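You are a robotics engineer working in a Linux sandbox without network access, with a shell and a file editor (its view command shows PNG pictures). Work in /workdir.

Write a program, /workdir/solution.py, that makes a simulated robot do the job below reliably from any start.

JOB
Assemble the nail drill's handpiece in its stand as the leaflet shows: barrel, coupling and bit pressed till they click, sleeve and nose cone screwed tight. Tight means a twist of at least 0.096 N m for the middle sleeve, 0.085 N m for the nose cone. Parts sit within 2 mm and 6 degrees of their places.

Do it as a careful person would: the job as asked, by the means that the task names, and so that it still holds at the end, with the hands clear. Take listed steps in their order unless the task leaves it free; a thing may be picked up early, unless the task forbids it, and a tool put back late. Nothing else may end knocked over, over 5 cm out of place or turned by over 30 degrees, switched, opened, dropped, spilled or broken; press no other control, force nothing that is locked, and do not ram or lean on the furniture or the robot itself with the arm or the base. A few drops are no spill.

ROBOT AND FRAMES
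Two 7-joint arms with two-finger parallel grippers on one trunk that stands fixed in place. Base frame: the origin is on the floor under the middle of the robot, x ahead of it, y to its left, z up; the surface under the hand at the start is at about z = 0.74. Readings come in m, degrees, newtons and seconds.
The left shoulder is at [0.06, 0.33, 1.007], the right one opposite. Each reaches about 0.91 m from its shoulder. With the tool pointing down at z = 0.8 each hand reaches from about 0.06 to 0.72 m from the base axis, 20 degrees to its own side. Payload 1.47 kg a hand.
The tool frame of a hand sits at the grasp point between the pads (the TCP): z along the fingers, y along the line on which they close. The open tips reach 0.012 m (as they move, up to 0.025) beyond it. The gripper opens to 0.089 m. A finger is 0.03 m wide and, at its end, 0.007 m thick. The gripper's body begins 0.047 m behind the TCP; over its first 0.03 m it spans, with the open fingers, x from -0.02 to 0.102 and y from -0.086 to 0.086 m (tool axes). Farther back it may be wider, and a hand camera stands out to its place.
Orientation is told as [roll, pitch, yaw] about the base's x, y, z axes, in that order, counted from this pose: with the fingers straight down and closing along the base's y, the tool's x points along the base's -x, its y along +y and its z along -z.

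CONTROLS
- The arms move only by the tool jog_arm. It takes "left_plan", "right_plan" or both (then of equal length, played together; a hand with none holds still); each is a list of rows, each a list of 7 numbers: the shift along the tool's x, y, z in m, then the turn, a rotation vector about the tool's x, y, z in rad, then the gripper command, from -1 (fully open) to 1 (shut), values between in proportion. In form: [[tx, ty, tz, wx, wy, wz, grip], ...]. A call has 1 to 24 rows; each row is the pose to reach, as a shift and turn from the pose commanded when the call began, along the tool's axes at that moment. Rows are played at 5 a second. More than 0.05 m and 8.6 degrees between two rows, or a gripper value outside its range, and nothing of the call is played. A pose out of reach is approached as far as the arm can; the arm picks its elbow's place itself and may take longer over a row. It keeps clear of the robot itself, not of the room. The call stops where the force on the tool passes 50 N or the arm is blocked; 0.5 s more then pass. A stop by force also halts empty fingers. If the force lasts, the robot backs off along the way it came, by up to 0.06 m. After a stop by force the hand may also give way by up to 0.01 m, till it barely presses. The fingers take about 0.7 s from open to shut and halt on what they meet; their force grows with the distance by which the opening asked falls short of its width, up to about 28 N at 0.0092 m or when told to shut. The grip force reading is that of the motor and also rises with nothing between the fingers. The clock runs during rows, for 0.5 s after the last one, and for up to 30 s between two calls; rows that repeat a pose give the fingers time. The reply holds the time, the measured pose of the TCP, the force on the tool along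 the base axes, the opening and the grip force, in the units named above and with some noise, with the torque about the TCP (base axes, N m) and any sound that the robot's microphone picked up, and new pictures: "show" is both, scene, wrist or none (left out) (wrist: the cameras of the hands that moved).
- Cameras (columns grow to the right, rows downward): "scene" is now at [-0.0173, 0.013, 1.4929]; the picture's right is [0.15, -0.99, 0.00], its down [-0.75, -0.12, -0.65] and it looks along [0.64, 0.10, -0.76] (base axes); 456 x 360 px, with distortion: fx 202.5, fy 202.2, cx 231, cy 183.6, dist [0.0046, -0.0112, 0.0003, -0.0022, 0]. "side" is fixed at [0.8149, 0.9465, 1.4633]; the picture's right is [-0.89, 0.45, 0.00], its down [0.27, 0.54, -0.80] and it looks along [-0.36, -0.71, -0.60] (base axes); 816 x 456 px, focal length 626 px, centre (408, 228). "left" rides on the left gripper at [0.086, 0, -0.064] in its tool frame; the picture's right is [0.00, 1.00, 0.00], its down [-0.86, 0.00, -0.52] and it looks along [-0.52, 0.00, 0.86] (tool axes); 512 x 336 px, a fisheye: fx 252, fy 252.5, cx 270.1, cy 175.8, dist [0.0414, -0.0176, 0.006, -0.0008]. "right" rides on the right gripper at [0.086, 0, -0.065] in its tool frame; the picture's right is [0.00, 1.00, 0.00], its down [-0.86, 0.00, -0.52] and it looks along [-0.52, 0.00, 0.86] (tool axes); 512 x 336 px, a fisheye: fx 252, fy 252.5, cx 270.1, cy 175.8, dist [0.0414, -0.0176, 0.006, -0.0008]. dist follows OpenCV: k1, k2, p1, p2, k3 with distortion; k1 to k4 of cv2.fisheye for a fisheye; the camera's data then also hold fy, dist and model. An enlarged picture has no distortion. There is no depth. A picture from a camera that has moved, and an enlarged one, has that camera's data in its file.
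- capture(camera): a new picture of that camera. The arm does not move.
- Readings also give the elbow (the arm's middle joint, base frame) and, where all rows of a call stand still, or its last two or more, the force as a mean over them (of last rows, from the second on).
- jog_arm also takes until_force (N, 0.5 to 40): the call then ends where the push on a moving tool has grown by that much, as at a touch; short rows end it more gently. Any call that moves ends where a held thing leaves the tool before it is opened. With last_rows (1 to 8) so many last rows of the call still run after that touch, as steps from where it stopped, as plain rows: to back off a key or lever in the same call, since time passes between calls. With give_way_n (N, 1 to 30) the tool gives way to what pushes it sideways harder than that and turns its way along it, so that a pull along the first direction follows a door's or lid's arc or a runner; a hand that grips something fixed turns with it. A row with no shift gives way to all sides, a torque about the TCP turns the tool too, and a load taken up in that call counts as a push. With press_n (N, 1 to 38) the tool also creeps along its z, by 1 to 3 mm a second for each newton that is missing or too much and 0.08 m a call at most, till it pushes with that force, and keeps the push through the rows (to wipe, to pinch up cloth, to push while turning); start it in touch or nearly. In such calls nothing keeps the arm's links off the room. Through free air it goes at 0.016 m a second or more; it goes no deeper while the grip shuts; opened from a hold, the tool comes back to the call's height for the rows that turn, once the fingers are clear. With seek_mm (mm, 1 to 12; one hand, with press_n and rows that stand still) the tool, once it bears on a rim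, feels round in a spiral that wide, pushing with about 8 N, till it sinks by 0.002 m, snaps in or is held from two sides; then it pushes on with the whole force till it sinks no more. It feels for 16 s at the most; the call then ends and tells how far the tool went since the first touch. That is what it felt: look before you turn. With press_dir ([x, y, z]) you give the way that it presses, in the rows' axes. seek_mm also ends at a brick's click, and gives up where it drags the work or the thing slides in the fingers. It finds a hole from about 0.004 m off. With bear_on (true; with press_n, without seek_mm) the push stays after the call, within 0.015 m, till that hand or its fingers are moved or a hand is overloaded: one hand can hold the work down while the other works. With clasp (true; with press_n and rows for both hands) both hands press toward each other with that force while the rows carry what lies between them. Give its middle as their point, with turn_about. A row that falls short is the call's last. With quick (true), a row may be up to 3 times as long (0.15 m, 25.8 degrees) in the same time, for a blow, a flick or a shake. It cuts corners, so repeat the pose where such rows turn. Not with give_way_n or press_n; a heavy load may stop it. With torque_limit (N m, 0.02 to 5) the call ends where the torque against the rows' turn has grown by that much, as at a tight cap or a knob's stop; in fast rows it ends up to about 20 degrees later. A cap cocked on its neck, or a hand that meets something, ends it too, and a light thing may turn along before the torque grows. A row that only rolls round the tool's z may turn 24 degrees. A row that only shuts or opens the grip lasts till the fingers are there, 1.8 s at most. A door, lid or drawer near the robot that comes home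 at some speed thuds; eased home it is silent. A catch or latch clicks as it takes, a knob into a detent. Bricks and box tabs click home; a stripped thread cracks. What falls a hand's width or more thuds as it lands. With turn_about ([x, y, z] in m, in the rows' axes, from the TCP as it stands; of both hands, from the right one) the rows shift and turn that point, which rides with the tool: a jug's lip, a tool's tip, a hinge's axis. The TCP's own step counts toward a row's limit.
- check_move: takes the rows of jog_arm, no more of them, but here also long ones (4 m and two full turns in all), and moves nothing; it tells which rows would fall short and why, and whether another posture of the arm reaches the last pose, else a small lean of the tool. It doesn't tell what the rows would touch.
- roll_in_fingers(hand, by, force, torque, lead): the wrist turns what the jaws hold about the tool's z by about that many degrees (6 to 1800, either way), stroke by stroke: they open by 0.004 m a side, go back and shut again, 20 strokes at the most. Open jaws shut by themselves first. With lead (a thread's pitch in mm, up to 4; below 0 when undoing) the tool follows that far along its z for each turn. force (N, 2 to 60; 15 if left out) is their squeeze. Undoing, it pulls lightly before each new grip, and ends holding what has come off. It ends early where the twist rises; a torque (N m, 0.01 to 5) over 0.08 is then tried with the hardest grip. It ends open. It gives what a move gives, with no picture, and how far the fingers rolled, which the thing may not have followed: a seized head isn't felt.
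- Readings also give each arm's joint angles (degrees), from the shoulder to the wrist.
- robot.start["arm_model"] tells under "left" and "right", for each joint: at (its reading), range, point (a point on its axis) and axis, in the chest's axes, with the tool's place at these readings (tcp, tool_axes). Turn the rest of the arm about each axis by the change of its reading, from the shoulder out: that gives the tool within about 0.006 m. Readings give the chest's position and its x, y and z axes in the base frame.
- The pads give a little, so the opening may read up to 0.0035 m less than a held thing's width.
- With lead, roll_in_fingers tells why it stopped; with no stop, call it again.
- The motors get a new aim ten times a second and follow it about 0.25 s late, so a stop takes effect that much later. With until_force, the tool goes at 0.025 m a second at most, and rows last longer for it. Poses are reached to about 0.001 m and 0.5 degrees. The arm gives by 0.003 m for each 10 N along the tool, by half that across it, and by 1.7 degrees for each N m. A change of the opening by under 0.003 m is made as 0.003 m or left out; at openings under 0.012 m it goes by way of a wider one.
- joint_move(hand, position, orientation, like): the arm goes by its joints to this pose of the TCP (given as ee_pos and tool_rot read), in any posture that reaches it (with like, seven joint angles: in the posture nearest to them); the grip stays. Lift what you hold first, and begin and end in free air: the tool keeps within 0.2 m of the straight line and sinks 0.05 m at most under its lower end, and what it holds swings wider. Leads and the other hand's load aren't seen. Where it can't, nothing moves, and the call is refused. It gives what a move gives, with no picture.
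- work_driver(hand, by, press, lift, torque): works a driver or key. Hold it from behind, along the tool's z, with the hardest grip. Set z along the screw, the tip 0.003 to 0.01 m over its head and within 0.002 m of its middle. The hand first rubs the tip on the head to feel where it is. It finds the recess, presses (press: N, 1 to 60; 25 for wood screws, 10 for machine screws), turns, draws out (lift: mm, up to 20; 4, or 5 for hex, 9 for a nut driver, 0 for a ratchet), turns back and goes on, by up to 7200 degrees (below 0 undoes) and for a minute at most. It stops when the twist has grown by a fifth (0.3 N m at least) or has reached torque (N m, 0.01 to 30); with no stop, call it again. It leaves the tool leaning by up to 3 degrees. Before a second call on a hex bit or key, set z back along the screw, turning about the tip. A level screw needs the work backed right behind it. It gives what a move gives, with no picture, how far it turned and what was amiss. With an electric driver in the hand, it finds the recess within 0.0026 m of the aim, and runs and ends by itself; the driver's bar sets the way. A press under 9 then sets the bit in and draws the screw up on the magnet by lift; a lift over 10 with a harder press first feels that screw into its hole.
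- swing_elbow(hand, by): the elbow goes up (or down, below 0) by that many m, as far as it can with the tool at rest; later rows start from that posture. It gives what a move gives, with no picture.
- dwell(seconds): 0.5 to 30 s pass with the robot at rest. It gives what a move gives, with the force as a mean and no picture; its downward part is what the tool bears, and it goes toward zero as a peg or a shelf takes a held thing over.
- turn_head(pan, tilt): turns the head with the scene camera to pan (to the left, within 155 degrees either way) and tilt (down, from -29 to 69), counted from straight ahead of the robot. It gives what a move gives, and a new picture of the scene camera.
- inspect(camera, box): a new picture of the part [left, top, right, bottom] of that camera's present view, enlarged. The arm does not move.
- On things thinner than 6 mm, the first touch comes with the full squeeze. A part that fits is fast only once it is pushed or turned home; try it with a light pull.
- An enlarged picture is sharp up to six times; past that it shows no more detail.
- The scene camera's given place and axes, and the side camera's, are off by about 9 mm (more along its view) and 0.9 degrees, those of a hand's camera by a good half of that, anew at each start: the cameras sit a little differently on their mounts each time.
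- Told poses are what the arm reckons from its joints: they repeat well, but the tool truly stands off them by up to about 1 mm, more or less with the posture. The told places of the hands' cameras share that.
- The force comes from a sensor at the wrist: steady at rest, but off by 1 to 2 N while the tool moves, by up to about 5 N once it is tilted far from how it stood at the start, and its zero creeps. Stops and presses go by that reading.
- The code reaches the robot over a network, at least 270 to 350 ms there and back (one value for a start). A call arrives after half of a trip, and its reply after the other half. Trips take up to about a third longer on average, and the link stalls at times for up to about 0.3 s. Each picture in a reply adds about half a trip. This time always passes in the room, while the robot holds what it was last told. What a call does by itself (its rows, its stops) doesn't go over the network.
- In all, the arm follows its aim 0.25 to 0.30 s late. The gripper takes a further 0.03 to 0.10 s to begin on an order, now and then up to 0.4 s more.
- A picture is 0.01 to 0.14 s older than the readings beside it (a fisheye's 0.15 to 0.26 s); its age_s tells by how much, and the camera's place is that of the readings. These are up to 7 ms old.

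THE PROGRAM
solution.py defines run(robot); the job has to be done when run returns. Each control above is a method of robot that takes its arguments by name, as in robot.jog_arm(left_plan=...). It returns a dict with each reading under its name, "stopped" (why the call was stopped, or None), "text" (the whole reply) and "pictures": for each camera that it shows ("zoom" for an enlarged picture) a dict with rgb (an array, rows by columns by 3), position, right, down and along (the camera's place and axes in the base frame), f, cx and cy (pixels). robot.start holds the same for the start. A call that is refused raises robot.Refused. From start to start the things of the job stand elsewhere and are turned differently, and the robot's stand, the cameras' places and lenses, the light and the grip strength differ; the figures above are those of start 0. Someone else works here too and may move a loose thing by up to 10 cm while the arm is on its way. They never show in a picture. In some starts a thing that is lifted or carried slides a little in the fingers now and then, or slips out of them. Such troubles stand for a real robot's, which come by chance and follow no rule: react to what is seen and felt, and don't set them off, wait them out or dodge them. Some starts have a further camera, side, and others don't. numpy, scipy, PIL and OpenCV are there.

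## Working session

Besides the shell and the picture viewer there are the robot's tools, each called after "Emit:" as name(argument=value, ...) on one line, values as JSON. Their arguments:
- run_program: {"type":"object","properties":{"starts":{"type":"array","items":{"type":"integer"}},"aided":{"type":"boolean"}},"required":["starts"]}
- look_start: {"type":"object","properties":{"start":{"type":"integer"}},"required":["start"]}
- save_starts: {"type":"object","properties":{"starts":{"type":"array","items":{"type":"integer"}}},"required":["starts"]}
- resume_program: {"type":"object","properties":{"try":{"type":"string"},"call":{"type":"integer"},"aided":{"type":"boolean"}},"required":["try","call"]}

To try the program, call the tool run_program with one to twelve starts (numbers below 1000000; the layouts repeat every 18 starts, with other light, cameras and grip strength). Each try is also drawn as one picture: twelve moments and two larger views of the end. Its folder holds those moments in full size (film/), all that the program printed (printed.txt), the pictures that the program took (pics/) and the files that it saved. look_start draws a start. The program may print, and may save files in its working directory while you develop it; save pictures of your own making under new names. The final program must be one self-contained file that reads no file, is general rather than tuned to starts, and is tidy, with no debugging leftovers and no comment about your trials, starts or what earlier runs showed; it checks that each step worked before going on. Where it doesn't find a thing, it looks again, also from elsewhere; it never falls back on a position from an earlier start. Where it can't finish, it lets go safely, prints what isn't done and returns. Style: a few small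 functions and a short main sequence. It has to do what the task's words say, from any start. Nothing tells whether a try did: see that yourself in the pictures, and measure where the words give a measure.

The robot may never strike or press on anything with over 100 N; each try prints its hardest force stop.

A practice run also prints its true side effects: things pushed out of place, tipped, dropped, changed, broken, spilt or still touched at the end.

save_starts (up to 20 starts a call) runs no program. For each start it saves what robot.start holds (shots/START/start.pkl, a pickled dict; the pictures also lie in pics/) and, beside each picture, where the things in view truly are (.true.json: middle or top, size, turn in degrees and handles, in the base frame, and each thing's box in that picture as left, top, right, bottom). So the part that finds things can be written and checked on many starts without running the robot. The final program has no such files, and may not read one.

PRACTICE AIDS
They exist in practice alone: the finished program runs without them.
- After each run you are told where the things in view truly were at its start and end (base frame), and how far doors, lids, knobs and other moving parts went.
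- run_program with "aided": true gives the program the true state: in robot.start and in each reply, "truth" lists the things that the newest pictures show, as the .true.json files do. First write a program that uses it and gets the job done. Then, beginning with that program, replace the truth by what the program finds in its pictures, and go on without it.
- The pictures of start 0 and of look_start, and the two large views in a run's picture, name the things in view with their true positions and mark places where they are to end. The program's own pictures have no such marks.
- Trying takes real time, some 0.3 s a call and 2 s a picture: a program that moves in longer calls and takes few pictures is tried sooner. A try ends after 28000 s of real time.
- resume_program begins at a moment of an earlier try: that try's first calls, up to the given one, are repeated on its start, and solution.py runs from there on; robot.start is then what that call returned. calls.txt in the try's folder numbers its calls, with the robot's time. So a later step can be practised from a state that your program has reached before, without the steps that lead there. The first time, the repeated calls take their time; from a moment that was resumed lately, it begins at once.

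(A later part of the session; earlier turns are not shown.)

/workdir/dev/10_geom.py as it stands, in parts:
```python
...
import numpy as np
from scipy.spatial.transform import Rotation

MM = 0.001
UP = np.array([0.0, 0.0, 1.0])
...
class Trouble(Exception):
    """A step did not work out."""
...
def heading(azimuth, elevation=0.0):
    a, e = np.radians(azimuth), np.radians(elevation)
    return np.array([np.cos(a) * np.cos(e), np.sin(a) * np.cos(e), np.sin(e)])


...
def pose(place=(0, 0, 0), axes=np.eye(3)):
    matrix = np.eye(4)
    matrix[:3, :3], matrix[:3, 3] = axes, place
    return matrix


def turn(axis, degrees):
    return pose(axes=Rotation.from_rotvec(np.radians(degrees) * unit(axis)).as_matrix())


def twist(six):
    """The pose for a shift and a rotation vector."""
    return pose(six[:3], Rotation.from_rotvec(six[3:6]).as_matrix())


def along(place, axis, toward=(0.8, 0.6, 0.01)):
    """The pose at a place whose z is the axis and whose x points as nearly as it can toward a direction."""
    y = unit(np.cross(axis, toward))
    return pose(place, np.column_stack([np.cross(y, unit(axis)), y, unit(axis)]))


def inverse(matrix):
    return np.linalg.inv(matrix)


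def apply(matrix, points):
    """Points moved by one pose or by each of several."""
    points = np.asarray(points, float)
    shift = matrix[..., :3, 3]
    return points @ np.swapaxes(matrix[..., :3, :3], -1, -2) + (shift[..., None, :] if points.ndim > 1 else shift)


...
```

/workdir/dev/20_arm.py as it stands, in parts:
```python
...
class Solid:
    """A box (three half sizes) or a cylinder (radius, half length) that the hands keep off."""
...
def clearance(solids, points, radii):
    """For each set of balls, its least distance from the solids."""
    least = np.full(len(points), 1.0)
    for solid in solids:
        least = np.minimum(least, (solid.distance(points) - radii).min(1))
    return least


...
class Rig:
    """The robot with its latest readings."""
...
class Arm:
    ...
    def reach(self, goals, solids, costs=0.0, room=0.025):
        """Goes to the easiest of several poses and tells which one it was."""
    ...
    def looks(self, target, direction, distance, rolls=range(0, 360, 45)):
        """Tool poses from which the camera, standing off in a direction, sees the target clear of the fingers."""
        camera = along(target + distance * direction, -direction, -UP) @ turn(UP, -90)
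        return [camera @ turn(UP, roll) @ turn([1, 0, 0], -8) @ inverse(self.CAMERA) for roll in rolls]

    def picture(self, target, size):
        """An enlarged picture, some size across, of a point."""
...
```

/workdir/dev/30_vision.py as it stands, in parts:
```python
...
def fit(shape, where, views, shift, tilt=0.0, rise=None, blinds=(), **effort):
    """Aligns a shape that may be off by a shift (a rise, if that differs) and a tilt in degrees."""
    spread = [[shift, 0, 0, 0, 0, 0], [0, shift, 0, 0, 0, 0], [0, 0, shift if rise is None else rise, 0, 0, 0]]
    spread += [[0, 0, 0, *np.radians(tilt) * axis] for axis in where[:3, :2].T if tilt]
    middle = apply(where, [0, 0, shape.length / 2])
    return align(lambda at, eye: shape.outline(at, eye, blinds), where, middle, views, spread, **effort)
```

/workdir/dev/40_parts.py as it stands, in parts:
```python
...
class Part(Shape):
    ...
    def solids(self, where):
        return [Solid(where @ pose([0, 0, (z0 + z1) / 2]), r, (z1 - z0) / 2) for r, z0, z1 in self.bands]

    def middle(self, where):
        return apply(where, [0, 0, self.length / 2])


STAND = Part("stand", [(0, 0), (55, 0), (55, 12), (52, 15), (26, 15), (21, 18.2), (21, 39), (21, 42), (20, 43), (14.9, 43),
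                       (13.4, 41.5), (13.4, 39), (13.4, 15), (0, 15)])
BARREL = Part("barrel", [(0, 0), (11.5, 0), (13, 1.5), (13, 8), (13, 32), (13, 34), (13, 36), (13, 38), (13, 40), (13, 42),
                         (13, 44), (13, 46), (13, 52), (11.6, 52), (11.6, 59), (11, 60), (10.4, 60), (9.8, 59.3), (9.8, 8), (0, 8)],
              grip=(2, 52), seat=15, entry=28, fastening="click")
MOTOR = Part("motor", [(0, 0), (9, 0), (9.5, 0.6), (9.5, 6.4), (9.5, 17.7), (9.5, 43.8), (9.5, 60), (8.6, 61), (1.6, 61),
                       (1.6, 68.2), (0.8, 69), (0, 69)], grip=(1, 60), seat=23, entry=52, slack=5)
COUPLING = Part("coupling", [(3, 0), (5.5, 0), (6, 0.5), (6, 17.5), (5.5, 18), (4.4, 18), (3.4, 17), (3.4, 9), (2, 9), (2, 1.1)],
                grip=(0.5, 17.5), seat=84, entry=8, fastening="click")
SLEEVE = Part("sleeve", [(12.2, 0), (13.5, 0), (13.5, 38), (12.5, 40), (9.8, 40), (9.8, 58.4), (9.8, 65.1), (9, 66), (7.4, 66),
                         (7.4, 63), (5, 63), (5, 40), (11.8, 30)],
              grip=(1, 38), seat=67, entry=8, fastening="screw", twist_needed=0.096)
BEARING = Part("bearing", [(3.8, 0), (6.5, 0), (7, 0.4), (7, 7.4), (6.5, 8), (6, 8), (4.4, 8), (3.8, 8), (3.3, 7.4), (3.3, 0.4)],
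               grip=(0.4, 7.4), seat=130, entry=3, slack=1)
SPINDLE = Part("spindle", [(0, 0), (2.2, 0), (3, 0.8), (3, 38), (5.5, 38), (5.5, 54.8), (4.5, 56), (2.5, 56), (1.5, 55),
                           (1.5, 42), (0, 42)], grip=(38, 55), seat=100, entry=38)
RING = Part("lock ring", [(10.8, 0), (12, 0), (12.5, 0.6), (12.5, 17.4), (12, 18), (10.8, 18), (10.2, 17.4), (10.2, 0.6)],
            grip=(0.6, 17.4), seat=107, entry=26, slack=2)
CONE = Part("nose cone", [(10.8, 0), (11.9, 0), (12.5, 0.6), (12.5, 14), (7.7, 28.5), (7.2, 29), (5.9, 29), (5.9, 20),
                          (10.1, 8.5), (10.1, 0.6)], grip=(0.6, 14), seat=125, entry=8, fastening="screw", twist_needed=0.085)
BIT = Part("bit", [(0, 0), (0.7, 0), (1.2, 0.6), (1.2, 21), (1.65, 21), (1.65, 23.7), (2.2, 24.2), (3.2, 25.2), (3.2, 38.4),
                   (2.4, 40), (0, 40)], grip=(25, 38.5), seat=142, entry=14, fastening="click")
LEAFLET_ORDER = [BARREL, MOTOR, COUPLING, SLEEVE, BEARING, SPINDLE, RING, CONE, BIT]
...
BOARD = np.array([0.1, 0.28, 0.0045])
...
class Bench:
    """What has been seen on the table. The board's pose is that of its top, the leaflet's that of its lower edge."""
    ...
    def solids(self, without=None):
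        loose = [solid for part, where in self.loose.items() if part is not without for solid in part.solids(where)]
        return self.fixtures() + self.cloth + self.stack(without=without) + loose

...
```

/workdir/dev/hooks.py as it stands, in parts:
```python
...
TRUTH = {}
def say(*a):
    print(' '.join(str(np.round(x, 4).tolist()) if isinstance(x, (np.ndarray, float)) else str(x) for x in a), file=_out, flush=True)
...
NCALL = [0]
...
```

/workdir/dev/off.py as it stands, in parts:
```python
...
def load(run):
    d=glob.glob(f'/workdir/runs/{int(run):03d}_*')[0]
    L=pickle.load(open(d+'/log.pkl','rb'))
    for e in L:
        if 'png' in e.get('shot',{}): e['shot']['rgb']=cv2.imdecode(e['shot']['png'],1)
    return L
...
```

```bash
cd /workdir; cat dev/30_vision.py dev/40_parts.py dev/60_grasp.py
```

```text
# ---------------------------------------------------------------- pictures

class View:
    """An undistorted picture and the pose of the camera that took it."""

    def __init__(self, shot, correction=np.eye(4)):
        axes = Rotation.from_matrix(np.column_stack([shot["right"], shot["down"], shot["along"]])).as_matrix()
        self.camera = correction @ pose(shot["position"], axes)
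        self.rgb, self.focal, self.centre = np.asarray(shot["rgb"]), shot["f"], np.array([shot["cx"], shot["cy"]]) - 0.5
        self.blurred = {}

    @property
    def eye(self):
        return self.camera[:3, 3]

    def pixels(self, points):
        local = apply(inverse(self.camera), points)
        return self.centre + self.focal * local[..., :2] / np.maximum(local[..., 2:], 1e-6)

    def ground(self, pixels, height):
        """Where the rays through the pixels meet a level plane."""
        flat = (np.asarray(pixels, float) - self.centre) / self.focal
        rays = np.concatenate([flat, np.ones_like(flat[..., :1])], -1) @ self.camera[:3, :3].T
        return self.eye + rays * (height - self.eye[2]) / np.minimum(rays[..., 2:], -1e-6)

    def edges(self, level):
        """Each pixel's edge as a vector at twice its normal's angle, of length up to 1, blurred by 2 ** level."""
        if not self.blurred:
            image = cv2.GaussianBlur(np.sqrt(self.rgb.astype(np.float32) + 6), (0, 0), 0.9)
            dx, dy = cv2.Sobel(image, -1, 1, 0), cv2.Sobel(image, -1, 0, 1)
            vectors = np.dstack([(dx * dx - dy * dy).sum(2), (2 * dx * dy).sum(2)])
            power = norm(vectors, axis=2)
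            floor = 0.3 + 3 * np.median(power) + 0.7 * cv2.GaussianBlur(power, (0, 0), 2)
            self.blurred[0] = vectors / (power + floor)[..., None]
        if level not in self.blurred:
            self.blurred[level] = cv2.GaussianBlur(self.blurred[0], (0, 0), 0.6 * 2 ** level) * 2 ** (level - 1)
        return self.blurred[level]


def sample(image, pixels):
    """The image's values at a table of pixels; zero outside."""
    return cv2.remap(image, np.clip(pixels, -9, 9000).astype(np.float32), None, cv2.INTER_LINEAR)


class Shape:
    """A body of revolution about z: its section as a closed row of (radius, height) in mm."""

    def __init__(self, *section):
        self.section = np.array(section, float) * MM
        self.radius, self.length = self.section.max(0)
        self.inside = np.zeros((int(self.length * 1e4) + 3, int(self.radius * 1e4) + 3), np.uint8)
        cv2.fillPoly(self.inside, [np.round(self.section * 1e4 + [0, 1]).astype(np.int32)], 255)
        self.inside = cv2.erode(self.inside, np.ones((3, 3)))

    def outline(self, where, eye, blinds=(), count=300):
        """Points on the rims and flanks that an eye sees, and the directions of these lines."""
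        local = apply(inverse(where), eye)
        facing, starts, ends = np.arctan2(local[1], local[0]), self.section, np.roll(self.section, -1, 0)
        spacing = (np.pi * starts[:, 0].sum() + 2 * self.length) / count
        marks = []
        for (r0, z0), (r1, z1) in zip(starts, ends):
            marks += [(r0, z0, a, 0, 0, 1) for a in np.linspace(0, 2 * np.pi, int(2 * np.pi * r0 / spacing), endpoint=False)]
            limb = (r0 + (r1 - r0) * (local[2] - z0) / (z1 - z0)) / np.hypot(*local[:2]) if z1 > z0 else 2
            if abs(limb) < 1:
                marks += [(r0 + t * (r1 - r0), z0 + t * (z1 - z0), facing + side * np.arccos(limb), r1 - r0, z1 - z0, 0)
                          for t in np.arange(0.25 * spacing, z1 - z0, 0.5 * spacing) / (z1 - z0) for side in (-1, 1)]
        r, z, a, outward, upward, around = np.array(marks).T
        points = np.column_stack([r * np.cos(a), r * np.sin(a), z])
        lines = np.column_stack([outward * np.cos(a) - around * np.sin(a), outward * np.sin(a) + around * np.cos(a), upward])
        sight = points[:, None] + unit(local - points)[:, None] * np.geomspace(0.3 * MM, 0.1, 30)[:, None]
        seen = ~sample(self.inside, np.dstack([norm(sight[..., :2], axis=2) * 1e4, sight[..., 2] * 1e4 + 1])).any(1)
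        if len(blinds):
            seen &= clearance(blinds, apply(where, sight[:, 10:]), 0) > 0
        return apply(where, points[seen]), unit(lines[seen]) @ where[:3, :3].T


class Match:
    """How well lines in space lie on the edges of a view, for many small motions of them."""

    def __init__(self, view, points, lines, middle):
        self.view, self.at = view, view.pixels(points)
        dx, dy = unit(view.pixels(points + 1e-4 * lines) - self.at + 1e-9).T
        self.normals = np.column_stack([dy * dy - dx * dx, -2 * dx * dy]).astype(np.float32)
        motions = [np.broadcast_to(e, points.shape) for e in np.eye(3)] + [np.cross(e, points - middle) for e in np.eye(3)]
        self.rates = np.array([(view.pixels(points + 1e-5 * m) - self.at).ravel() / 1e-5 for m in motions])

    def sums(self, motions, blur=0.0):
        level = int(np.clip(np.log2(max(blur, 1e-3)) + 0.5, 0, 4))
        pixels = self.at + (motions @ self.rates).reshape(len(motions), -1, 2)
        return sample(self.view.edges(level), pixels).reshape(len(motions), -1) @ self.normals.ravel()


def align(outline, where, middle, views, spread, rounds=12, tries=400):
    """Moves a pose, by about the rows of spread (shift and turn about the middle), till its outline lies on the
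    edges of the views. Gives the new pose and the share of the outline that is found."""
    spread = np.array(spread, float)
    found, scatter = np.zeros(len(spread)), np.eye(len(spread))
    for stage in range(3):
        base, moved = found, pose(middle) @ twist(found @ spread) @ pose(-middle) @ where
        outlines = [(view, *outline(moved, view.eye)) for view in views]
        matches = [Match(*each, middle + found @ spread[:, :3]) for each in outlines if len(each[1])]
        count = max(1, sum(len(match.at) for match in matches))
        for _ in range(rounds // 3):
            guesses = RANDOM.multivariate_normal(found, scatter, tries)
            blur = [0.35 * np.sqrt(np.mean(((guesses[:30] - found) @ spread @ m.rates) ** 2)) for m in matches]
            scores = sum(m.sums((guesses - base) @ spread, b) for m, b in zip(matches, blur)) / count
            elite = guesses[np.argsort(0.002 * (guesses ** 2).sum(1) - scores)[:tries // 16]]
            scatter = 0.8 * np.atleast_2d(np.cov(elite.T)) + 0.2 * np.outer(*[elite.mean(0) - found] * 2) + 0.06 * scatter
            found = elite.mean(0)
    score = sum(m.sums((found - base)[None] @ spread)[0] for m in matches) / count
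    return pose(middle) @ twist(found @ spread) @ pose(-middle) @ where, float(score)


def fit(shape, where, views, shift, tilt=0.0, rise=None, blinds=(), **effort):
    """Aligns a shape that may be off by a shift (a rise, if that differs) and a tilt in degrees."""
    spread = [[shift, 0, 0, 0, 0, 0], [0, shift, 0, 0, 0, 0], [0, 0, shift if rise is None else rise, 0, 0, 0]]
    spread += [[0, 0, 0, *np.radians(tilt) * axis] for axis in where[:3, :2].T if tilt]
    middle = apply(where, [0, 0, shape.length / 2])
    return align(lambda at, eye: shape.outline(at, eye, blinds), where, middle, views, spread, **effort)


# ---------------------------------------------------------------- the kit

class Part(Shape):
    """A part of the handpiece. Heights are in mm: grip is the stretch that the pads may take, seat the height of its
    foot over the stand's when it is home, and entry how far above that it first meets the part below."""

    def __init__(self, name, section, grip=(0, 0), seat=0, entry=0, slack=0, fastening=None, twist_needed=0):
        super().__init__(*section)
        self.name, self.fastening, self.twist_needed = name, fastening, twist_needed
        self.grip, self.seat, self.entry, self.slack = np.multiply(grip, MM), seat * MM, entry * MM, slack * MM
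        self.bands = []
        for (r0, z0), (r1, z1) in zip(self.section, self.section[1:]):
            if z1 > z0 and self.bands and abs(max(r0, r1) - self.bands[-1][0]) < 0.9 * MM:
                self.bands[-1] = (max(r0, r1, self.bands[-1][0]), self.bands[-1][1], z1)
            elif z1 > z0:
                self.bands.append((max(r0, r1), z0, z1))

    def solids(self, where):
        return [Solid(where @ pose([0, 0, (z0 + z1) / 2]), r, (z1 - z0) / 2) for r, z0, z1 in self.bands]

    def middle(self, where):
        return apply(where, [0, 0, self.length / 2])


STAND = Part("stand", [(0, 0), (55, 0), (55, 12), (52, 15), (26, 15), (21, 18.2), (21, 39), (21, 42), (20, 43), (14.9, 43),
                       (13.4, 41.5), (13.4, 39), (13.4, 15), (0, 15)])
BARREL = Part("barrel", [(0, 0), (11.5, 0), (13, 1.5), (13, 8), (13, 32), (13, 34), (13, 36), (13, 38), (13, 40), (13, 42),
                         (13, 44), (13, 46), (13, 52), (11.6, 52), (11.6, 59), (11, 60), (10.4, 60), (9.8, 59.3), (9.8, 8), (0, 8)],
              grip=(2, 52), seat=15, entry=28, fastening="click")
MOTOR = Part("motor", [(0, 0), (9, 0), (9.5, 0.6), (9.5, 6.4), (9.5, 17.7), (9.5, 43.8), (9.5, 60), (8.6, 61), (1.6, 61),
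                       (1.6, 68.2), (0.8, 69), (0, 69)], grip=(1, 60), seat=23, entry=52, slack=5)
COUPLING = Part("coupling", [(3, 0), (5.5, 0), (6, 0.5), (6, 17.5), (5.5, 18), (4.4, 18), (3.4, 17), (3.4, 9), (2, 9), (2, 1.1)],
                grip=(0.5, 17.5), seat=84, entry=8, fastening="click")
SLEEVE = Part("sleeve", [(12.2, 0), (13.5, 0), (13.5, 38), (12.5, 40), (9.8, 40), (9.8, 58.4), (9.8, 65.1), (9, 66), (7.4, 66),
                         (7.4, 63), (5, 63), (5, 40), (11.8, 30)],
              grip=(1, 38), seat=67, entry=8, fastening="screw", twist_needed=0.096)
BEARING = Part("bearing", [(3.8, 0), (6.5, 0), (7, 0.4), (7, 7.4), (6.5, 8), (6, 8), (4.4, 8), (3.8, 8), (3.3, 7.4), (3.3, 0.4)],
               grip=(0.4, 7.4), seat=130, entry=3, slack=1)
SPINDLE = Part("spindle", [(0, 0), (2.2, 0), (3, 0.8), (3, 38), (5.5, 38), (5.5, 54.8), (4.5, 56), (2.5, 56), (1.5, 55),
                           (1.5, 42), (0, 42)], grip=(38, 55), seat=100, entry=38)
RING = Part("lock ring", [(10.8, 0), (12, 0), (12.5, 0.6), (12.5, 17.4), (12, 18), (10.8, 18), (10.2, 17.4), (10.2, 0.6)],
            grip=(0.6, 17.4), seat=107, entry=26, slack=2)
CONE = Part("nose cone", [(10.8, 0), (11.9, 0), (12.5, 0.6), (12.5, 14), (7.7, 28.5), (7.2, 29), (5.9, 29), (5.9, 20),
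                          (10.1, 8.5), (10.1, 0.6)], grip=(0.6, 14), seat=125, entry=8, fastening="screw", twist_needed=0.085)
BIT = Part("bit", [(0, 0), (0.7, 0), (1.2, 0.6), (1.2, 21), (1.65, 21), (1.65, 23.7), (2.2, 24.2), (3.2, 25.2), (3.2, 38.4),
                   (2.4, 40), (0, 40)], grip=(25, 38.5), seat=142, entry=14, fastening="click")
LEAFLET_ORDER = [BARREL, MOTOR, COUPLING, SLEEVE, BEARING, SPINDLE, RING, CONE, BIT]

# The lesson board's half sizes, and its holders as x, y from its middle, radius, bore and height in mm.
BOARD = np.array([0.1, 0.28, 0.0045])
HOLDERS = {MOTOR: (50, 235, 14.2, 9.8, 12), COUPLING: (50, 165, 1.4, 0, 7), SLEEVE: (50, 100, 18.2, 14, 7),
           BARREL: (-35, 165, 17.5, 14, 8), BEARING: (50, -100, 4.7, 0, 7), SPINDLE: (50, -165, 7.7, 3.4, 22),
           RING: (50, -235, 8.5, 0, 5.5), CONE: (-35, -130, 8.5, 0, 5.5), BIT: (-35, -200, 5.7, 1.6, 13)}
STAND_FOOT = 3 * MM
LEAFLET_HALF_WIDTH, LEAFLET_SLANT, LEAFLET_LEAN = 0.21, 0.3, 27


class Bench:
    """What has been seen on the table. The board's pose is that of its top, the leaflet's that of its lower edge."""

    def __init__(self):
        self.table, self.stand, self.board, self.leaflet = 0.74, None, None, None
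        self.cloth, self.loose, self.fitted = [], {}, {STAND: 0.0}

    def fixtures(self):
        sheet = self.leaflet @ turn([0, 1, 0], LEAFLET_LEAN) @ pose([0.06, 0, LEAFLET_SLANT / 2])
        solids = [Solid(pose([0.8, 0, self.table - 0.1]), 0.6, 1.0, 0.1), Solid(self.board @ pose([0, 0, -BOARD[2]]), *BOARD),
                  Solid(sheet, 0.06, LEAFLET_HALF_WIDTH, LEAFLET_SLANT / 2)]
        for x, y, radius, _, height in MM * np.array(list(HOLDERS.values())):
            solids.append(Solid(self.board @ pose([x, y, height / 2]), radius, height / 2))
        return solids

    def stack(self, stand=None, without=None):
        stand = self.stand if stand is None else stand
        return [solid for part, height in self.fitted.items() if part is not without
                for solid in part.solids(stand @ pose([0, 0, height]))]

    def solids(self, without=None):
        loose = [solid for part, where in self.loose.items() if part is not without for solid in part.solids(where)]
        return self.fixtures() + self.cloth + self.stack(without=without) + loose

    def stack_outline(self, stand, eye, blinds):
        """The outline of the topmost parts that are fitted."""
        pieces = [part.outline(stand @ pose([0, 0, height]), eye, blinds + self.stack(stand, part))
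                  for part, height in list(self.fitted.items())[-3:]]
        return np.vstack([points for points, _ in pieces]), np.vstack([lines for _, lines in pieces])

    def top(self):
        return max(height + part.length for part, height in self.fitted.items())


# ---------------------------------------------------------------- grasps

def grasps(part):
    """Ways to take a part between the pads: tool poses in the part's frame, the kind of each (its slant to the
    part's axis and the camera's side), and a cost that is low for a long hold well inside the pads."""
    found, tip = [], fingertip(2 * part.radius)
    heights = np.arange(*part.grip, 0.25 * MM)
    for kind, (slant, roll) in enumerate(itertools.product((0, 15, 30, 45, 60, 75, 90, 105, 135), (0, 180))):
        axes = turn([0, 1, 0], 180 - slant) @ turn(UP, roll)
        step = np.clip(part.length / 16, 0.7 * MM, 3 * MM)
        for height, depth in grid(np.arange(part.grip[0] - 9 * MM, part.grip[1] + 11 * MM, step), [2.5, 4, 6, 9, 13] if slant else [0]):
            tool = pose([0, 0, height]) @ axes @ pose([0, 0, depth * MM - tip])
            x, _, z = apply(inverse(tool), np.outer(heights, UP)).T
            inside = np.minimum.reduce([15 * MM - abs(x), tip - z, z - tip + 36 * MM, (tip - z + 12.6 * MM - abs(x)) / 1.41])
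            hold = 0.25 * MM * (inside > 0.7 * MM).sum()
            if hold >= min(7 * MM, 0.4 * (part.grip[1] - part.grip[0])) and inside.max() > 2.4 * MM:
                hidden = max(0.0, 8 * MM - heights[inside > 0].min())
                cost = 8 * MM / min(hold, 22 * MM) + 2 * MM / min(inside.max(), 7 * MM) + 90 * hidden + slant / 150
                found.append((tool, kind, cost))
    return [np.array(column) for column in zip(*found)]


def hand_room(tools, opening, solids, near):
    """The clearance of the fingers at many tool poses near one point, and that of the rest of the hand, less a margin."""
    close = [solid for solid in solids if solid.distance(near) < 0.11]
    fingers = finger_balls(opening)
    return np.minimum(clearance(close, apply(tools, fingers[:, :3]), fingers[:, 3]),
                      clearance(solids, apply(tools, HAND_BALLS[:, :3]), HAND_BALLS[:, 3]) - 6 * MM)


def spins(where, azimuths):
    """The same body of revolution, turned about its axis."""
    return np.array([where @ turn(UP, azimuth) for azimuth in azimuths])


def plan_grasp(arm, bench, part, docks, dock_costs, slack):
    """The cheapest grasp that suits both where the part lies and one of the docks, the poses in which it may be put
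    down. Gives the cost, the tool's pose and posture for picking, and the opening to come with."""
    where, solids = bench.loose[part], bench.solids(without=part)
    relations, kinds, costs = grasps(part)
    width = 2 * max(r for r, z0, z1 in part.bands if z0 < part.grip[1] and z1 > part.grip[0])
    room = hand_room(pose(slack * UP) @ docks[0] @ relations, width + 3 * MM, solids, docks[0][:3, 3])
    costs = costs + np.where(room > 0.7 * MM, 1.5 * MM / np.clip(room, 0.7 * MM, 4 * MM), np.inf)
    options = []
    for kind in np.unique(kinds[np.isfinite(costs)]):
        usable = np.flatnonzero((kinds == kind) & np.isfinite(costs))
        goals = docks @ relations[usable[costs[usable].argmin()]]
        strain = arm.chain.postures(goals, solids)[1] + dock_costs
        docking = strain[hand_room(goals, width, solids, docks[0][:3, 3]) > -slack].min(initial=np.inf)
        for spin in spins(along(where[:3, 3], where[:3, 2], UP + [0.01, 0, 0]), range(0, 360, 10)) if docking < np.inf else []:
            tools = spin @ relations[usable]
            if tools[0, 2, 2] < -0.25:
                rooms = np.array([hand_room(tools, width + 2 * gap, solids, where[:3, 3]) for gap in (2 * MM, 4.5 * MM)])
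                totals = np.where(rooms > 0.8 * MM, costs[usable] + 3 * MM / np.clip(rooms, 0.8 * MM, 4 * MM) + [[0.8], [0]], np.inf)
                wide, best = np.unravel_index(totals.argmin(), totals.shape)
                options.append((totals.min() + 0.5 * docking, tools[best], width + (4 * MM, 9 * MM)[wide]))
    options = [option for option in options if option[0] < np.inf]
    if not options:
        return np.inf, None, None, None
    totals, tools, openings = (np.array(column) for column in zip(*options))
    joints, strain = arm.chain.postures(tools, solids)
    totals += 0.5 * strain
    for best in np.argsort(totals):
        way = tools[best] @ np.array([pose([0, 0, -back]) for back in (0.005, 0.012, 0.025, 0.04, 0.06)])
        if hand_room(way, openings[best], solids, where[:3, 3]).min() > 0.5 * MM:
            return totals[best], tools[best], joints[best], openings[best]
    return np.inf, None, None, None


def stack_docks(arm, bench, part):
    """The part's seat, turned so that a slanted hand comes from its own side, and the cost of each turn."""
    offsets = np.arange(0, 360, 20)
    seat = along(bench.stand[:3, 3] + part.seat * UP, UP, heading(-arm.side * 35))
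    return spins(seat, offsets), np.radians(np.minimum(offsets, 360 - offsets)) ** 2 / 3
```

```bash
cd /workdir; cat dev/hooks.py dev/off.py dev/fake.py dev/e4.py summ.py; python3 summ.py 0
```

```text
import pickle, time, traceback
_out = open('out.txt', 'w') if 'NOLOG' not in globals() else None
LOG = []
TRUTH = {}
def say(*a):
    print(' '.join(str(np.round(x, 4).tolist()) if isinstance(x, (np.ndarray, float)) else str(x) for x in a), file=_out, flush=True)
def note_truth(r):
    for t in r.get('truth') or []:
        TRUTH[t['name']] = t
_call = Rig.call
NCALL = [0]
TAG = ['']
def call(self, control, **a):
    try:
        r = _call(self, control, **a)
    except Trouble as e:
        say('  !refused', e); raise
    NCALL[0] += 1
    note_truth(r)
    extra = [l for l in r['text'].split('\n') if not l.startswith(('left_', 'right_', 'chest', 'head', 'time', 'left joints', 'right joints'))]
    if control not in ('inspect', 'capture', 'turn_head', 'check_move') and (extra or r['stopped']):
        say('  #%d' % NCALL[0], control, r['stopped'], ' | '.join(extra)[:400])
    if control == 'inspect':
        shot = dict(r['pictures']['zoom']); shot['png'] = cv2.imencode('.png', shot.pop('rgb'))[1]
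        arm = getattr(self, a['camera'], None)
        LOG.append(dict(tag=TAG[0], n=NCALL[0], cam=a['camera'], box=a['box'], shot=shot, mount=None if arm is None else arm.mount_error,
                        tools={x.name: x.tool for x in self.arms}, widths={x.name: x.opening for x in self.arms}, truth=dict(TRUTH)))
    return r
Rig.call = call
def save_log():
    pickle.dump(LOG, open('log.pkl', 'wb'))
SIZES = {'handpiece stand': 'stand', 'drill motor': 'motor', 'ball bearing': 'bearing', 'chuck spindle': 'spindle', 'lock ring': 'ring', 'handpiece barrel': 'barrel',
         'shaft coupling': 'coupling', 'middle sleeve': 'sleeve', 'nose cone': 'cone', 'carbide barrel bit': 'bit'}
def true_solids():
    out = [Solid(pose([0.7, 0, 0.64]), 0.5, 1, 0.1)]
    b = TRUTH['handpiece lesson board']['centre']
    out += [Solid(pose([b[0], b[1], 0.755]), 0.1, 0.28, 0.015), Solid(pose([b[0] + 0.27, b[1], 0.87]), 0.1, 0.3, 0.135), Solid(pose([b[0] + 0.11, b[1] - 0.42, 0.8]), 0.11, 0.06)]
    for n, t in TRUTH.items():
        if n in SIZES:
            out.append(Solid(pose(t['centre']), t['size'][0] / 2 if t['tilt'] < 20 else t['size'][2] / 2, (t['foot_top_z'][1] - t['foot_top_z'][0]) / 2))
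    return out
import sys,glob,pickle,time,os
NOLOG=1
for _f in sorted(glob.glob('/workdir/dev/[1-8][0-9]_*.py')): exec(compile(open(_f).read(),_f,'exec'))
np.set_printoptions(precision=4,suppress=True,linewidth=200)
def load(run):
    d=glob.glob(f'/workdir/runs/{int(run):03d}_*')[0]
    L=pickle.load(open(d+'/log.pkl','rb'))
    for e in L:
        if 'png' in e.get('shot',{}): e['shot']['rgb']=cv2.imdecode(e['shot']['png'],1)
    return L
def view_of(e,mount=None):
    if e['cam']=='scene': return View(e['shot'])
    T=e['tools'][e['cam']]; m=e['mount'] if mount is None else mount
    v=View(e['shot'],T@m@inverse(T)); v.tool=T
    if e.get('gains') is not None: v.gains=e['gains']
    return v
def draw(v,items,scale=1,crop=None,col=(0,255,0)):
    im=cv2.resize(v.rgb,None,fx=scale,fy=scale,interpolation=cv2.INTER_CUBIC).copy()
    for pts in items:
        if len(pts)==0: continue
        for u in (v.pixels(pts)+0.5)*scale-0.5:
            if 0<=u[0]<im.shape[1]-1 and 0<=u[1]<im.shape[0]-1: im[int(round(u[1])),int(round(u[0]))]=col
    return im
def sheet(ims,cols,path='/tmp/a.png'):
    h=max(i.shape[0] for i in ims);w=max(i.shape[1] for i in ims)
    S=np.zeros((h*((len(ims)+cols-1)//cols),w*cols,3),np.uint8)
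    for k,i in enumerate(ims): S[k//cols*h:k//cols*h+i.shape[0],k%cols*w:k%cols*w+i.shape[1]]=i
    cv2.imwrite(path,S[...,::-1])
def circle_map(pairs,rs,zs,half=None):
    "pairs: (view, where)"
    out=0
    for v,W in pairs:
        loc=apply(inverse(W),v.eye); f=np.arctan2(loc[1],loc[0])
        a=f+(np.linspace(-1.45,1.45,40) if half else np.linspace(0,2*np.pi,72,endpoint=False))
        Z,R,A=np.meshgrid(zs,rs,a,indexing='ij')
        P=np.stack([R*np.cos(A),R*np.sin(A),Z],-1).reshape(len(zs),-1,3); Q=np.stack([R*np.cos(A+1e-3),R*np.sin(A+1e-3),Z],-1).reshape(len(zs),-1,3)
        u=v.pixels(apply(W,P)); d=unit(v.pixels(apply(W,Q))-u+1e-12)
        E=sample(v.edges(0),u); s=E[...,0]*(d[...,1]**2-d[...,0]**2)-2*E[...,1]*d[...,0]*d[...,1]
        out=out+s.reshape(len(zs),len(rs),-1).mean(2)
    return out/len(pairs)
def peaks(M,rs,zs,n=14,thr=0.1):
    D=cv2.dilate(M.astype(np.float32),np.ones((7,7))); i,j=np.where((M.astype(np.float32)>=D)&(M>thr)); o=np.argsort(-M[i,j])[:n]
    return sorted([(round(float(rs[j[k]])*1e3,2),round(float(zs[i[k]])*1e3,2),round(float(M[i[k],j[k]]),2)) for k in o],key=lambda t:t[1])
def score(S,W,v,count=700,blur=0):
    P,D=S.outline(W,v.eye,count=count)
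    return (Match(v,P,D,W[:3,3]).sums(np.zeros((1,6)),blur)[0],len(P)) if len(P) else (0,0)
def refine_profile(make,params,pairs,fixed=(),iters=4,steps=(0.8,0.4,0.2,0.1),shift=0.0008,tilt=0.5):
    "make(params)->section"
    params=dict(params)
    def total(p):
        S=Shape(*make(**p)); r=np.array([score(S,W,v) for v,W in pairs]); return r[:,0].sum()/r[:,1].sum()
    for it in range(iters):
        S=Shape(*make(**params)); pairs[:]=[(v,fit(S,W,[v],shift,tilt,rounds=18,tries=500)[0]) for v,W in pairs]
        best=total(params)
        for k in params:
            if k in fixed: continue
            for st in steps[min(it,len(steps)-2):]:
                for sg in (1,-1):
                    p=dict(params); p[k]=round(p[k]+sg*st,3); s=total(p)
                    if s>best: best,params=s,p; break
    print(round(best,3),make(**params))
    return params
import json
class FakeRobot:
    def __init__(s,n): s.start=pickle.load(open(f'/workdir/shots/{n}/start.pkl','rb'))
def truth_of(n):
    T={}
    for f in glob.glob(f'/workdir/shots/{n%18}/pics/*.true.json'):
        for t in json.load(open(f))['things']: T[t['name']]=t
    return T
def fake(n):
    rig=Rig(FakeRobot(n)); T=truth_of(n); b=Bench()
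    s=T['handpiece stand']['centre']; b.stand=pose([s[0],s[1],0.752])
    c=T['chuck spindle']['centre']; b.board=pose([c[0]-0.05,c[1]+0.165,0.749]); b.leaflet=pose([c[0]-0.05+0.16,c[1]+0.165,0.74])
    return rig,b

def run(robot):
    rig = Rig(robot); note_truth(robot.start)
    solids = true_solids()
    C = {SIZES[n]: np.array(t['centre']) for n, t in TRUTH.items() if n in SIZES}
    def shoot(arm, name, az, el, dist, size):
        try: arm.reach(arm.looks(C[name], heading(az, el), dist), solids, room=0.015)
        except Trouble as e: say(name, az, el, e); return
        TAG[0] = name; arm.picture(C[name], size)
    try:
        for arm in rig.arms:
            arm.reach([pose([0.33, arm.side * 0.42, 1.0], TOOL_DOWN)], solids)
        for arm in rig.arms:
            s = arm.side
            for az, el, dist in ((180, 14, .25), (180 - s * 60, 25, .2), (180 - s * 20, 40, .2), (180 - s * 90, 45, .22), (180, 70, .2)):
                shoot(arm, 'stand', az, el, dist, 0.15)
            for name in (('barrel', 'motor', 'sleeve', 'coupling') if s > 0 else ('bearing', 'spindle', 'bit', 'ring', 'cone')):
                size = {'barrel': .09, 'motor': .095, 'sleeve': .09, 'spindle': .08, 'bit': .06}.get(name, 0.05)
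                views = ((180, 14, .23), (180 - s * 75, 22, .2), (180 + s * 40, 35, .19), (180, 80, .19))
                if name in ('barrel', 'sleeve', 'coupling', 'cone'):
                    views = ((90, 22, .21), (135, 25, .21), (180, 22, .21), (225, 25, .21), (270, 25, .21), (180, 80, .19))
                for az, el, dist in views:
                    shoot(arm, name, az, el, dist, size)
            arm.reach([pose([0.33, arm.side * 0.42, 1.0], TOOL_DOWN)], solids)
    except Exception:
        say(traceback.format_exc())
    save_log()
import json,glob,pickle,sys
for s in sorted(map(int,__import__('os').listdir('shots'))):
    if len(sys.argv)>1 and str(s) not in sys.argv[1:]: continue
    T={}
    for f in glob.glob(f'shots/{s}/pics/*.true.json'):
        for t in json.load(open(f))['things']: T[t['name']]=t
    d=pickle.load(open(f'shots/{s}/start.pkl','rb'))
    print('==',s,d['left_ee_pos'],d['right_ee_pos'],d['head pan, tilt'],d['chest position'],d['chest axes'][0])
    for n in sorted(T):
        t=T[n]; print('  ',n,t['centre'],t.get('size'),t.get('yaw'),t.get('tilt'),t.get('foot_top_z'))
== 0 [0.3374, 0.6184, 1.0979] [0.4424, -0.1369, 1.0178] [8.7, 49.6] [-0.0001, -0.0, 1.0069] [1.0, 0.0004, 0.0]
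   ball bearing [0.692, 0.05, 0.76] [0.014, 0.013, 0.008] -90.0 0 [0.756, 0.764]
   carbide barrel bit [0.606, -0.05, 0.769] [0.007, 0.006, 0.04] -90.0 3 [0.749, 0.789]
   chuck spindle [0.692, -0.015, 0.777] [0.011, 0.011, 0.056] -90.0 0 [0.749, 0.805]
   drill motor [0.617, 0.354, 0.783] [0.019, 0.019, 0.069] -39.0 0 [0.749, 0.818]
   handpiece barrel [0.698, 0.413, 0.762] [0.026, 0.026, 0.06] -119.0 90 [0.747, 0.777]
   handpiece lesson board [0.642, 0.15, 0.755] [0.56, 0.2, 0.031] -90.0 0 [0.74, 0.771]
   handpiece stand [0.652, 0.15, 0.772] [0.11, 0.11, 0.046] -90.0 0 [0.749, 0.795]
   lock ring [0.735, -0.118, 0.758] [0.025, 0.025, 0.018] -78.0 0 [0.749, 0.767]
   middle sleeve [0.749, 0.228, 0.761] [0.027, 0.027, 0.066] -5.0 76 [0.74, 0.782]
   nose cone [0.699, -0.158, 0.752] [0.025, 0.025, 0.029] 168.0 107 [0.732, 0.771]
   pink t-shirt [0.749, -0.267, 0.784] None None None None
   shaft coupling [0.735, 0.124, 0.755] [0.012, 0.012, 0.018] -99.0 90 [0.748, 0.762]
```

View /workdir/start0/pics/000_scene.png

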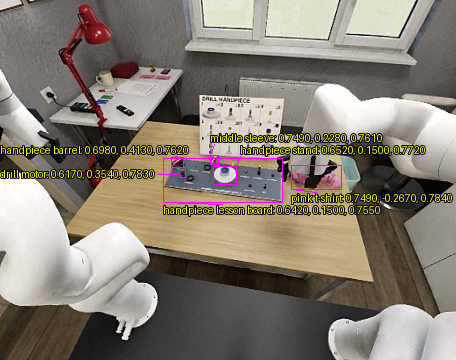

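View /workdir/start0/pics/000_side.png

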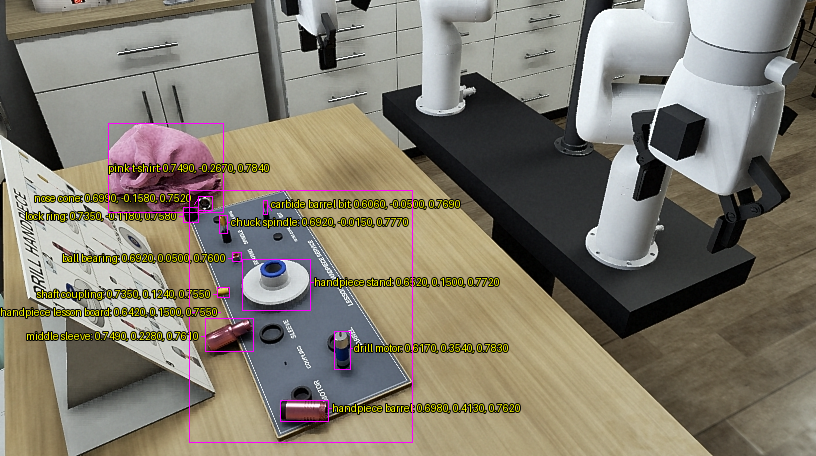

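```bash
cd /workdir; python3 - <<'E'
import json,glob
for s in range(18):
    T={}
    for f in glob.glob(f'shots/{s}/pics/*.true.json'):
        for t in json.load(open(f))['things']: T[t['name']]=t
    b=T['handpiece lesson board']['centre']
    def f(n):
        if n not in T: return '   --   '
        t=T[n]; c=t['centre']; return '%4d %4d %2d/%3s'%((c[0]-b[0])*1e3,(c[1]-b[1])*1e3,(c[2]-.74)*1e3,t.get('tilt'))
    print(s,b[:2],'|'.join(f(n) for n in ['handpiece stand','handpiece barrel','drill motor','shaft coupling','middle sleeve','lock ring','nose cone','ball bearing','carbide barrel bit']))
E
ls runs/006_start1 runs/006_start1/film; cat runs/006_start1/printed.txt | head -30; tail -5 runs/006_start1/calls.txt
```

```text
0 [0.642, 0.15]   10    0 32/  0|  55  263 22/ 90| -25  204 43/  0|  92  -25 15/ 90| 106   78 21/ 76|  92 -268 18/  0|  56 -308 12/107|  49  -99 20/  0| -36 -200 29/  3
1 [0.603, -0.053]   60  -17 32/  0|  35  337 13/ 90|  84  296 34/  0| 127   66  6/ 90|   6  110 23/ 90| -82  -25 18/  0|-167 -106 11/107|  49 -100 20/  0| -37 -200 29/  3
2 [0.592, 0.0]   10    0 32/  0|  39  323 13/ 90|  27  225 43/  0| 112   22  9/  0| 118   77 13/ 90| -83 -165 18/  0| -81  -17 23/  0|  50 -100 20/  0|   --   
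3 [0.592, 0.05]    4   39 32/  0| -47  348 13/ 90|  75  279 43/  0|   9  223 15/ 90| 145   63 13/ 90|  -9 -288 14/ 33|  82 -231 23/  0|  50 -100 20/  0| -35 -200 29/  3
4 [0.592, 0.0]   38   -5 32/  0|  76  277 22/ 91|  81  331 34/  0| 113  190  6/ 90|   9  224 22/ 90|  28 -290 14/ 28| -86   35 23/  0|  50 -100 20/  0| -35 -200 29/  3
5 [0.592, 0.001]   26   32 32/  0| 198  263 13/ 90| -43  189 43/  0|  -4  -76 15/ 90|  87  170 23/ 90|  47 -277 18/  0| -20 -170 23/  0|  51 -100 20/  1| -32 -200 29/  4
6 [0.592, 0.1]   10    0 32/  0|   5  269 22/ 91|  93  241 43/  0| 123  -20  6/ 90| 124   67 14/ 90| -82  -95 18/  0| 134 -245 11/107|  50 -100 20/  0| -35 -200 29/  3
7 [0.592, 0.05]   10    0 32/  0|  66  301 13/ 90| -49  257 43/  0| 114   98  6/ 90|  26  191 23/ 90| -56 -169 18/  0| -15  140 23/  0|  50 -100 20/  0| -35 -200 29/  3
runs/006_start1:
calls.txt
film
film.png
log.pkl
out.txt
pics
printed.txt
solution.py

runs/006_start1/film:
00_0s.png
01_23s.png
02_49s.png
03_67s.png
04_86s.png
05_110s.png
06_131s.png
07_166s.png
08_198s.png
09_232s.png
10_291s.png
11_331s.png
189 324.5 s joint_move
190 325.5 s jog_arm
191 325.8 s inspect
192 328.6 s joint_move
193 331.1 s joint_moveTraceback (most recent call last):
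  File "<stdin>", line 6, in <module>
KeyError: 'handpiece lesson board'
```

```bash
cd /workdir; sed -i 's/^from scipy.spatial.transform import Rotation/from scipy.optimize import least_squares\nfrom scipy.spatial.transform import Rotation/' dev/10_geom.py
cat > dev/50_seeing.py <<'E'


# ---------------------------------------------------------------- looking

def look(arm, bench, target, directions, distance, size, costs=0.0, subject=None):
    """A picture of a point from the easiest of some directions that leave the view of it free."""
    directions = np.array(directions)
    rays = target + directions[:, None] * np.linspace(0.012, distance, 40)[:, None]
    free = clearance(bench.solids(without=subject) + arm.other.solids(), rays, 0.0)
    costs = costs + np.clip(1 - free / (0.15 * size), 0, 3) * 3
    goals = np.array([arm.looks(target, direction, distance) for direction in directions])
    arm.reach(goals.reshape(-1, 4, 4), bench.solids(), np.repeat(costs, goals.shape[1]), room=0.015)
    return arm.picture(target, size)


def calibrate(arm, bench):
    """Finds how the hand's camera sits on its mount, and where the stand is, from views all round the stand."""
    tools, sightings = [], []

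    def misfits(guess):
        seen = np.array(tools) @ twist(guess[:6]) @ inverse(np.array(tools)) @ sightings
        return np.r_[(seen[:, :3, 3] - guess[6:]).ravel() / (0.6 * MM), seen[:, :2, 2].ravel() / 0.003,
                     guess[:3] / 0.005, guess[3:6] / 0.009]

    for azimuth, elevation, distance in ((0, 70, 0.22), (90, 45, 0.22), (20, 40, 0.2), (60, 25, 0.2), (0, 14, 0.25)):
        directions = [heading(180 - arm.side * (azimuth + off), elevation) for off in (0, -12, 12)]
        view = look(arm, bench, STAND.middle(bench.stand), directions, distance, 0.16, [0, 0.5, 0.5], STAND)
        where, score = max((fit(STAND, bench.stand, [view], shift, 0.6, rounds=21) for shift in (0.003, 0.006, 0.012)),
                           key=lambda result: result[1])
        say('  calib', arm.name, azimuth, elevation, where[:3, 3], score)
        if score > 0.25:
            tools.append(arm.tool)
            sightings.append(arm.tool @ inverse(arm.mount_error) @ inverse(arm.tool) @ where)
            solution = least_squares(misfits, np.r_[np.zeros(6), where[:3, 3]], loss="soft_l1", x_scale=0.005).x
            arm.mount_error, bench.stand = twist(solution[:6]), pose(solution[6:])
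    say('  calibrated', solution, misfits(solution)[:3 * len(tools)] * 0.6)
    if len(tools) < 4:
        raise Trouble("the stand was not seen well enough")


def resting_poses(bench, part, place):
    """The ways in which a part may rest near a place: on either end, or lying in any direction."""
    floor = np.r_[place[:2], bench.floor(place)]
    axes = [UP, -UP] + [heading(azimuth) for azimuth in range(0, 360, 20)]
    heights = [part.length / 2] * 2 + [part.radius] * 18
    return [along(floor + height * UP - axis * part.length / 2, axis) for axis, height in zip(axes, heights)]


def flipped(part, where):
    return where @ pose([0, 0, part.length]) @ turn([1, 0, 0], 180)


def examine(arm, bench, part, place):
    """The pose of a part that is near a place, from two views, and how well it fits them."""
    size = part.length + 0.05
    bench.loose[part] = resting_poses(bench, part, place)[0]
    views = [look(arm, bench, place, [heading(azimuth, 72) for azimuth in (135, 180, 225)], 0.19, size, subject=part)]
    blinds = bench.solids(without=part)
    blinds = [solid for solid in blinds if solid.distance(place) < 0.06]
    found = [fit(part, where, views, 0.004, 12, 0.002, blinds) for where in resting_poses(bench, part, place)]
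    found.sort(key=lambda result: -result[1])
    bench.loose[part] = where = found[0][0]
    azimuths = np.arange(60, 301, 20)
    endways = np.array([abs(heading(azimuth) @ where[:3, 2]) for azimuth in azimuths])
    views.append(look(arm, bench, part.middle(where), [heading(azimuth, 36) for azimuth in azimuths], 0.2, size - 0.02,
                      4 * abs(endways - 0.85), part))
    guesses = [where for where, _ in found[:4]] + [flipped(part, where) for where, _ in found[:2]]
    found = [fit(part, where, views, 0.002, 5, 0.004, blinds, rounds=18) for where in guesses]
    say('  examine', part.name, [(np.round(w[:3, 2], 2).tolist(), round(s, 2)) for w, s in found])
    bench.loose[part], score = max(found, key=lambda result: result[1])
    return score
E
python3 - <<'E'
import re
s=open('/workdir/dev/40_parts.py').read()
s=s.replace('''    def stack(self, stand=None''','''    def floor(self, place):
        """The height of the surface at a place."""
        on_board = (abs(apply(inverse(self.board), place)[:2]) < BOARD[:2]).all()
        return self.board[2, 3] if on_board else self.table

    def stack(self, stand=None''')
open('/workdir/dev/40_parts.py','w').write(s)
s=open('/workdir/dev/hooks.py').read()
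s+='''
import io, base64, zlib
class _P(pickle.Pickler):
    def persistent_id(s, o):
        if isinstance(o, Part): return 'part:' + o.name
        if isinstance(o, Arm): return 'arm:' + o.name
def checkpoint(label, rig, bench, **extra):
    start = {k: v for k, v in START[0].items() if k not in ('pictures', 'truth')}
    start['pictures'] = {k: {**v, 'rgb': np.zeros(v['rgb'].shape, np.uint8)} for k, v in START[0]['pictures'].items()}
    arms = {a.name: {k: v for k, v in vars(a).items() if k not in ('rig', 'other', 'chain', 'lens')} for a in rig.arms}
    f = io.BytesIO(); pickle.dump((start, NCALL[0], dict(TRUTH)), f); _P(f).dump((bench, arms, extra))
    open('cp_%03d_%s.txt' % (NCALL[0], label.replace(' ', '_')), 'w').write(base64.b64encode(zlib.compress(f.getvalue())).decode())
    say('== checkpoint', NCALL[0], label, 't', rig.readings['time'])
START = [None]
def restore(robot):
    f = io.BytesIO(zlib.decompress(base64.b64decode(STATE))); start, NCALL[0], truth = pickle.load(f); TRUTH.update(truth)
    START[0] = start
    class Old: pass
    old = Old(); old.start = start
    rig = Rig(old); rig.robot = robot; rig.readings.update(robot.start if robot else {})
    class U(pickle.Unpickler):
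        def persistent_load(s, i):
            kind, name = i.split(':')
            return getattr(rig, name) if kind == 'arm' else {p.name: p for p in LEAFLET_ORDER + [STAND]}[name]
        def find_class(s, module, name):
            return globals()[name] if name in ('Bench', 'Solid', 'View') else super().find_class(module, name)
    bench, arms, extra = U(f).load()
    for a in rig.arms: vars(a).update(arms[a.name])
    return rig, bench, extra
def _reduce_class(cls):
    return cls
LONG = {'handpiece barrel': BARREL, 'drill motor': MOTOR, 'shaft coupling': COUPLING, 'middle sleeve': SLEEVE, 'ball bearing': BEARING,
        'chuck spindle': SPINDLE, 'lock ring': RING, 'nose cone': CONE, 'carbide barrel bit': BIT, 'handpiece stand': STAND}
def true_place(part):
    return np.array(TRUTH[{v: k for k, v in LONG.items()}[part]]['centre'])
def tell_truth(*parts):
    for n, p in LONG.items():
        if p in parts and n in TRUTH: t = TRUTH[n]; say('   truth', p.name, t['centre'], 'yaw', t.get('yaw'), 'tilt', t.get('tilt'), t.get('foot_top_z'))
def true_bench():
    bench = Bench(); s = true_place(STAND); bench.stand = pose([s[0], s[1], 0.752])
    c = true_place(SPINDLE); bench.board = pose([c[0] - 0.05, c[1] + 0.165, 0.749]); bench.leaflet = pose([c[0] - 0.05 + 0.16, c[1] + 0.165, 0.74])
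    bench.cloth = [Solid(pose([c[0] + 0.06, c[1] + 0.165 - 0.42, 0.8]), 0.11, 0.06)]
    for n, p in LONG.items():
        if p is not STAND and n in TRUTH:
            t = TRUTH[n]; axis = UP if t['tilt'] < 45 else heading(0)
            bench.loose[p] = along(np.array(t['centre']) - axis * p.length / 2, axis)
    return bench
'''
# pickling of classes defined in an exec'd module: store by name
s=s.replace('''class _P(pickle.Pickler):
''','''def _rebuild(name, state):
    o = globals()[name].__new__(globals()[name]); vars(o).update(state); return o
class _P(pickle.Pickler):
''').replace('''        if isinstance(o, Arm): return 'arm:' + o.name
''','''        if isinstance(o, Arm): return 'arm:' + o.name
        if o is Bench or o is Solid or o is View: return 'class:' + o.__name__
''').replace("            return getattr(rig, name) if kind","            if kind == 'class': return globals()[name]\n            return getattr(rig, name) if kind")
open('/workdir/dev/hooks.py','w').write(s)
E
cat mk.sh; grep -n "^def say" dev/off.py; python3 - <<'E'
import pickle
d=pickle.load(open('/workdir/shots/3/start.pkl','rb')); print(d.keys()); print(d['arm_model']['left']['range'])
E
```

```text
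#!/bin/bash
cat "$@" > /workdir/solution.py
dict_keys(['stopped', 'text', 'time', 'left_ee_pos', 'left_tool_rot', 'left_contact_force', 'left_moment', 'left_width', 'left_finger_force', 'left_joint angles', 'left_elbow', 'right_ee_pos', 'right_tool_rot', 'right_contact_force', 'right_moment', 'right_width', 'right_finger_force', 'right_joint angles', 'right_elbow', 'chest position', 'chest axes', 'head pan, tilt', 'pictures', 'arm_model'])
[[-175.0, 175.0], [-116.0, 118.0], [-175.0, 175.0], [-3.0, 181.0], [-175.0, 175.0], [-95.0, 178.0], [-175.0, 175.0]]
```

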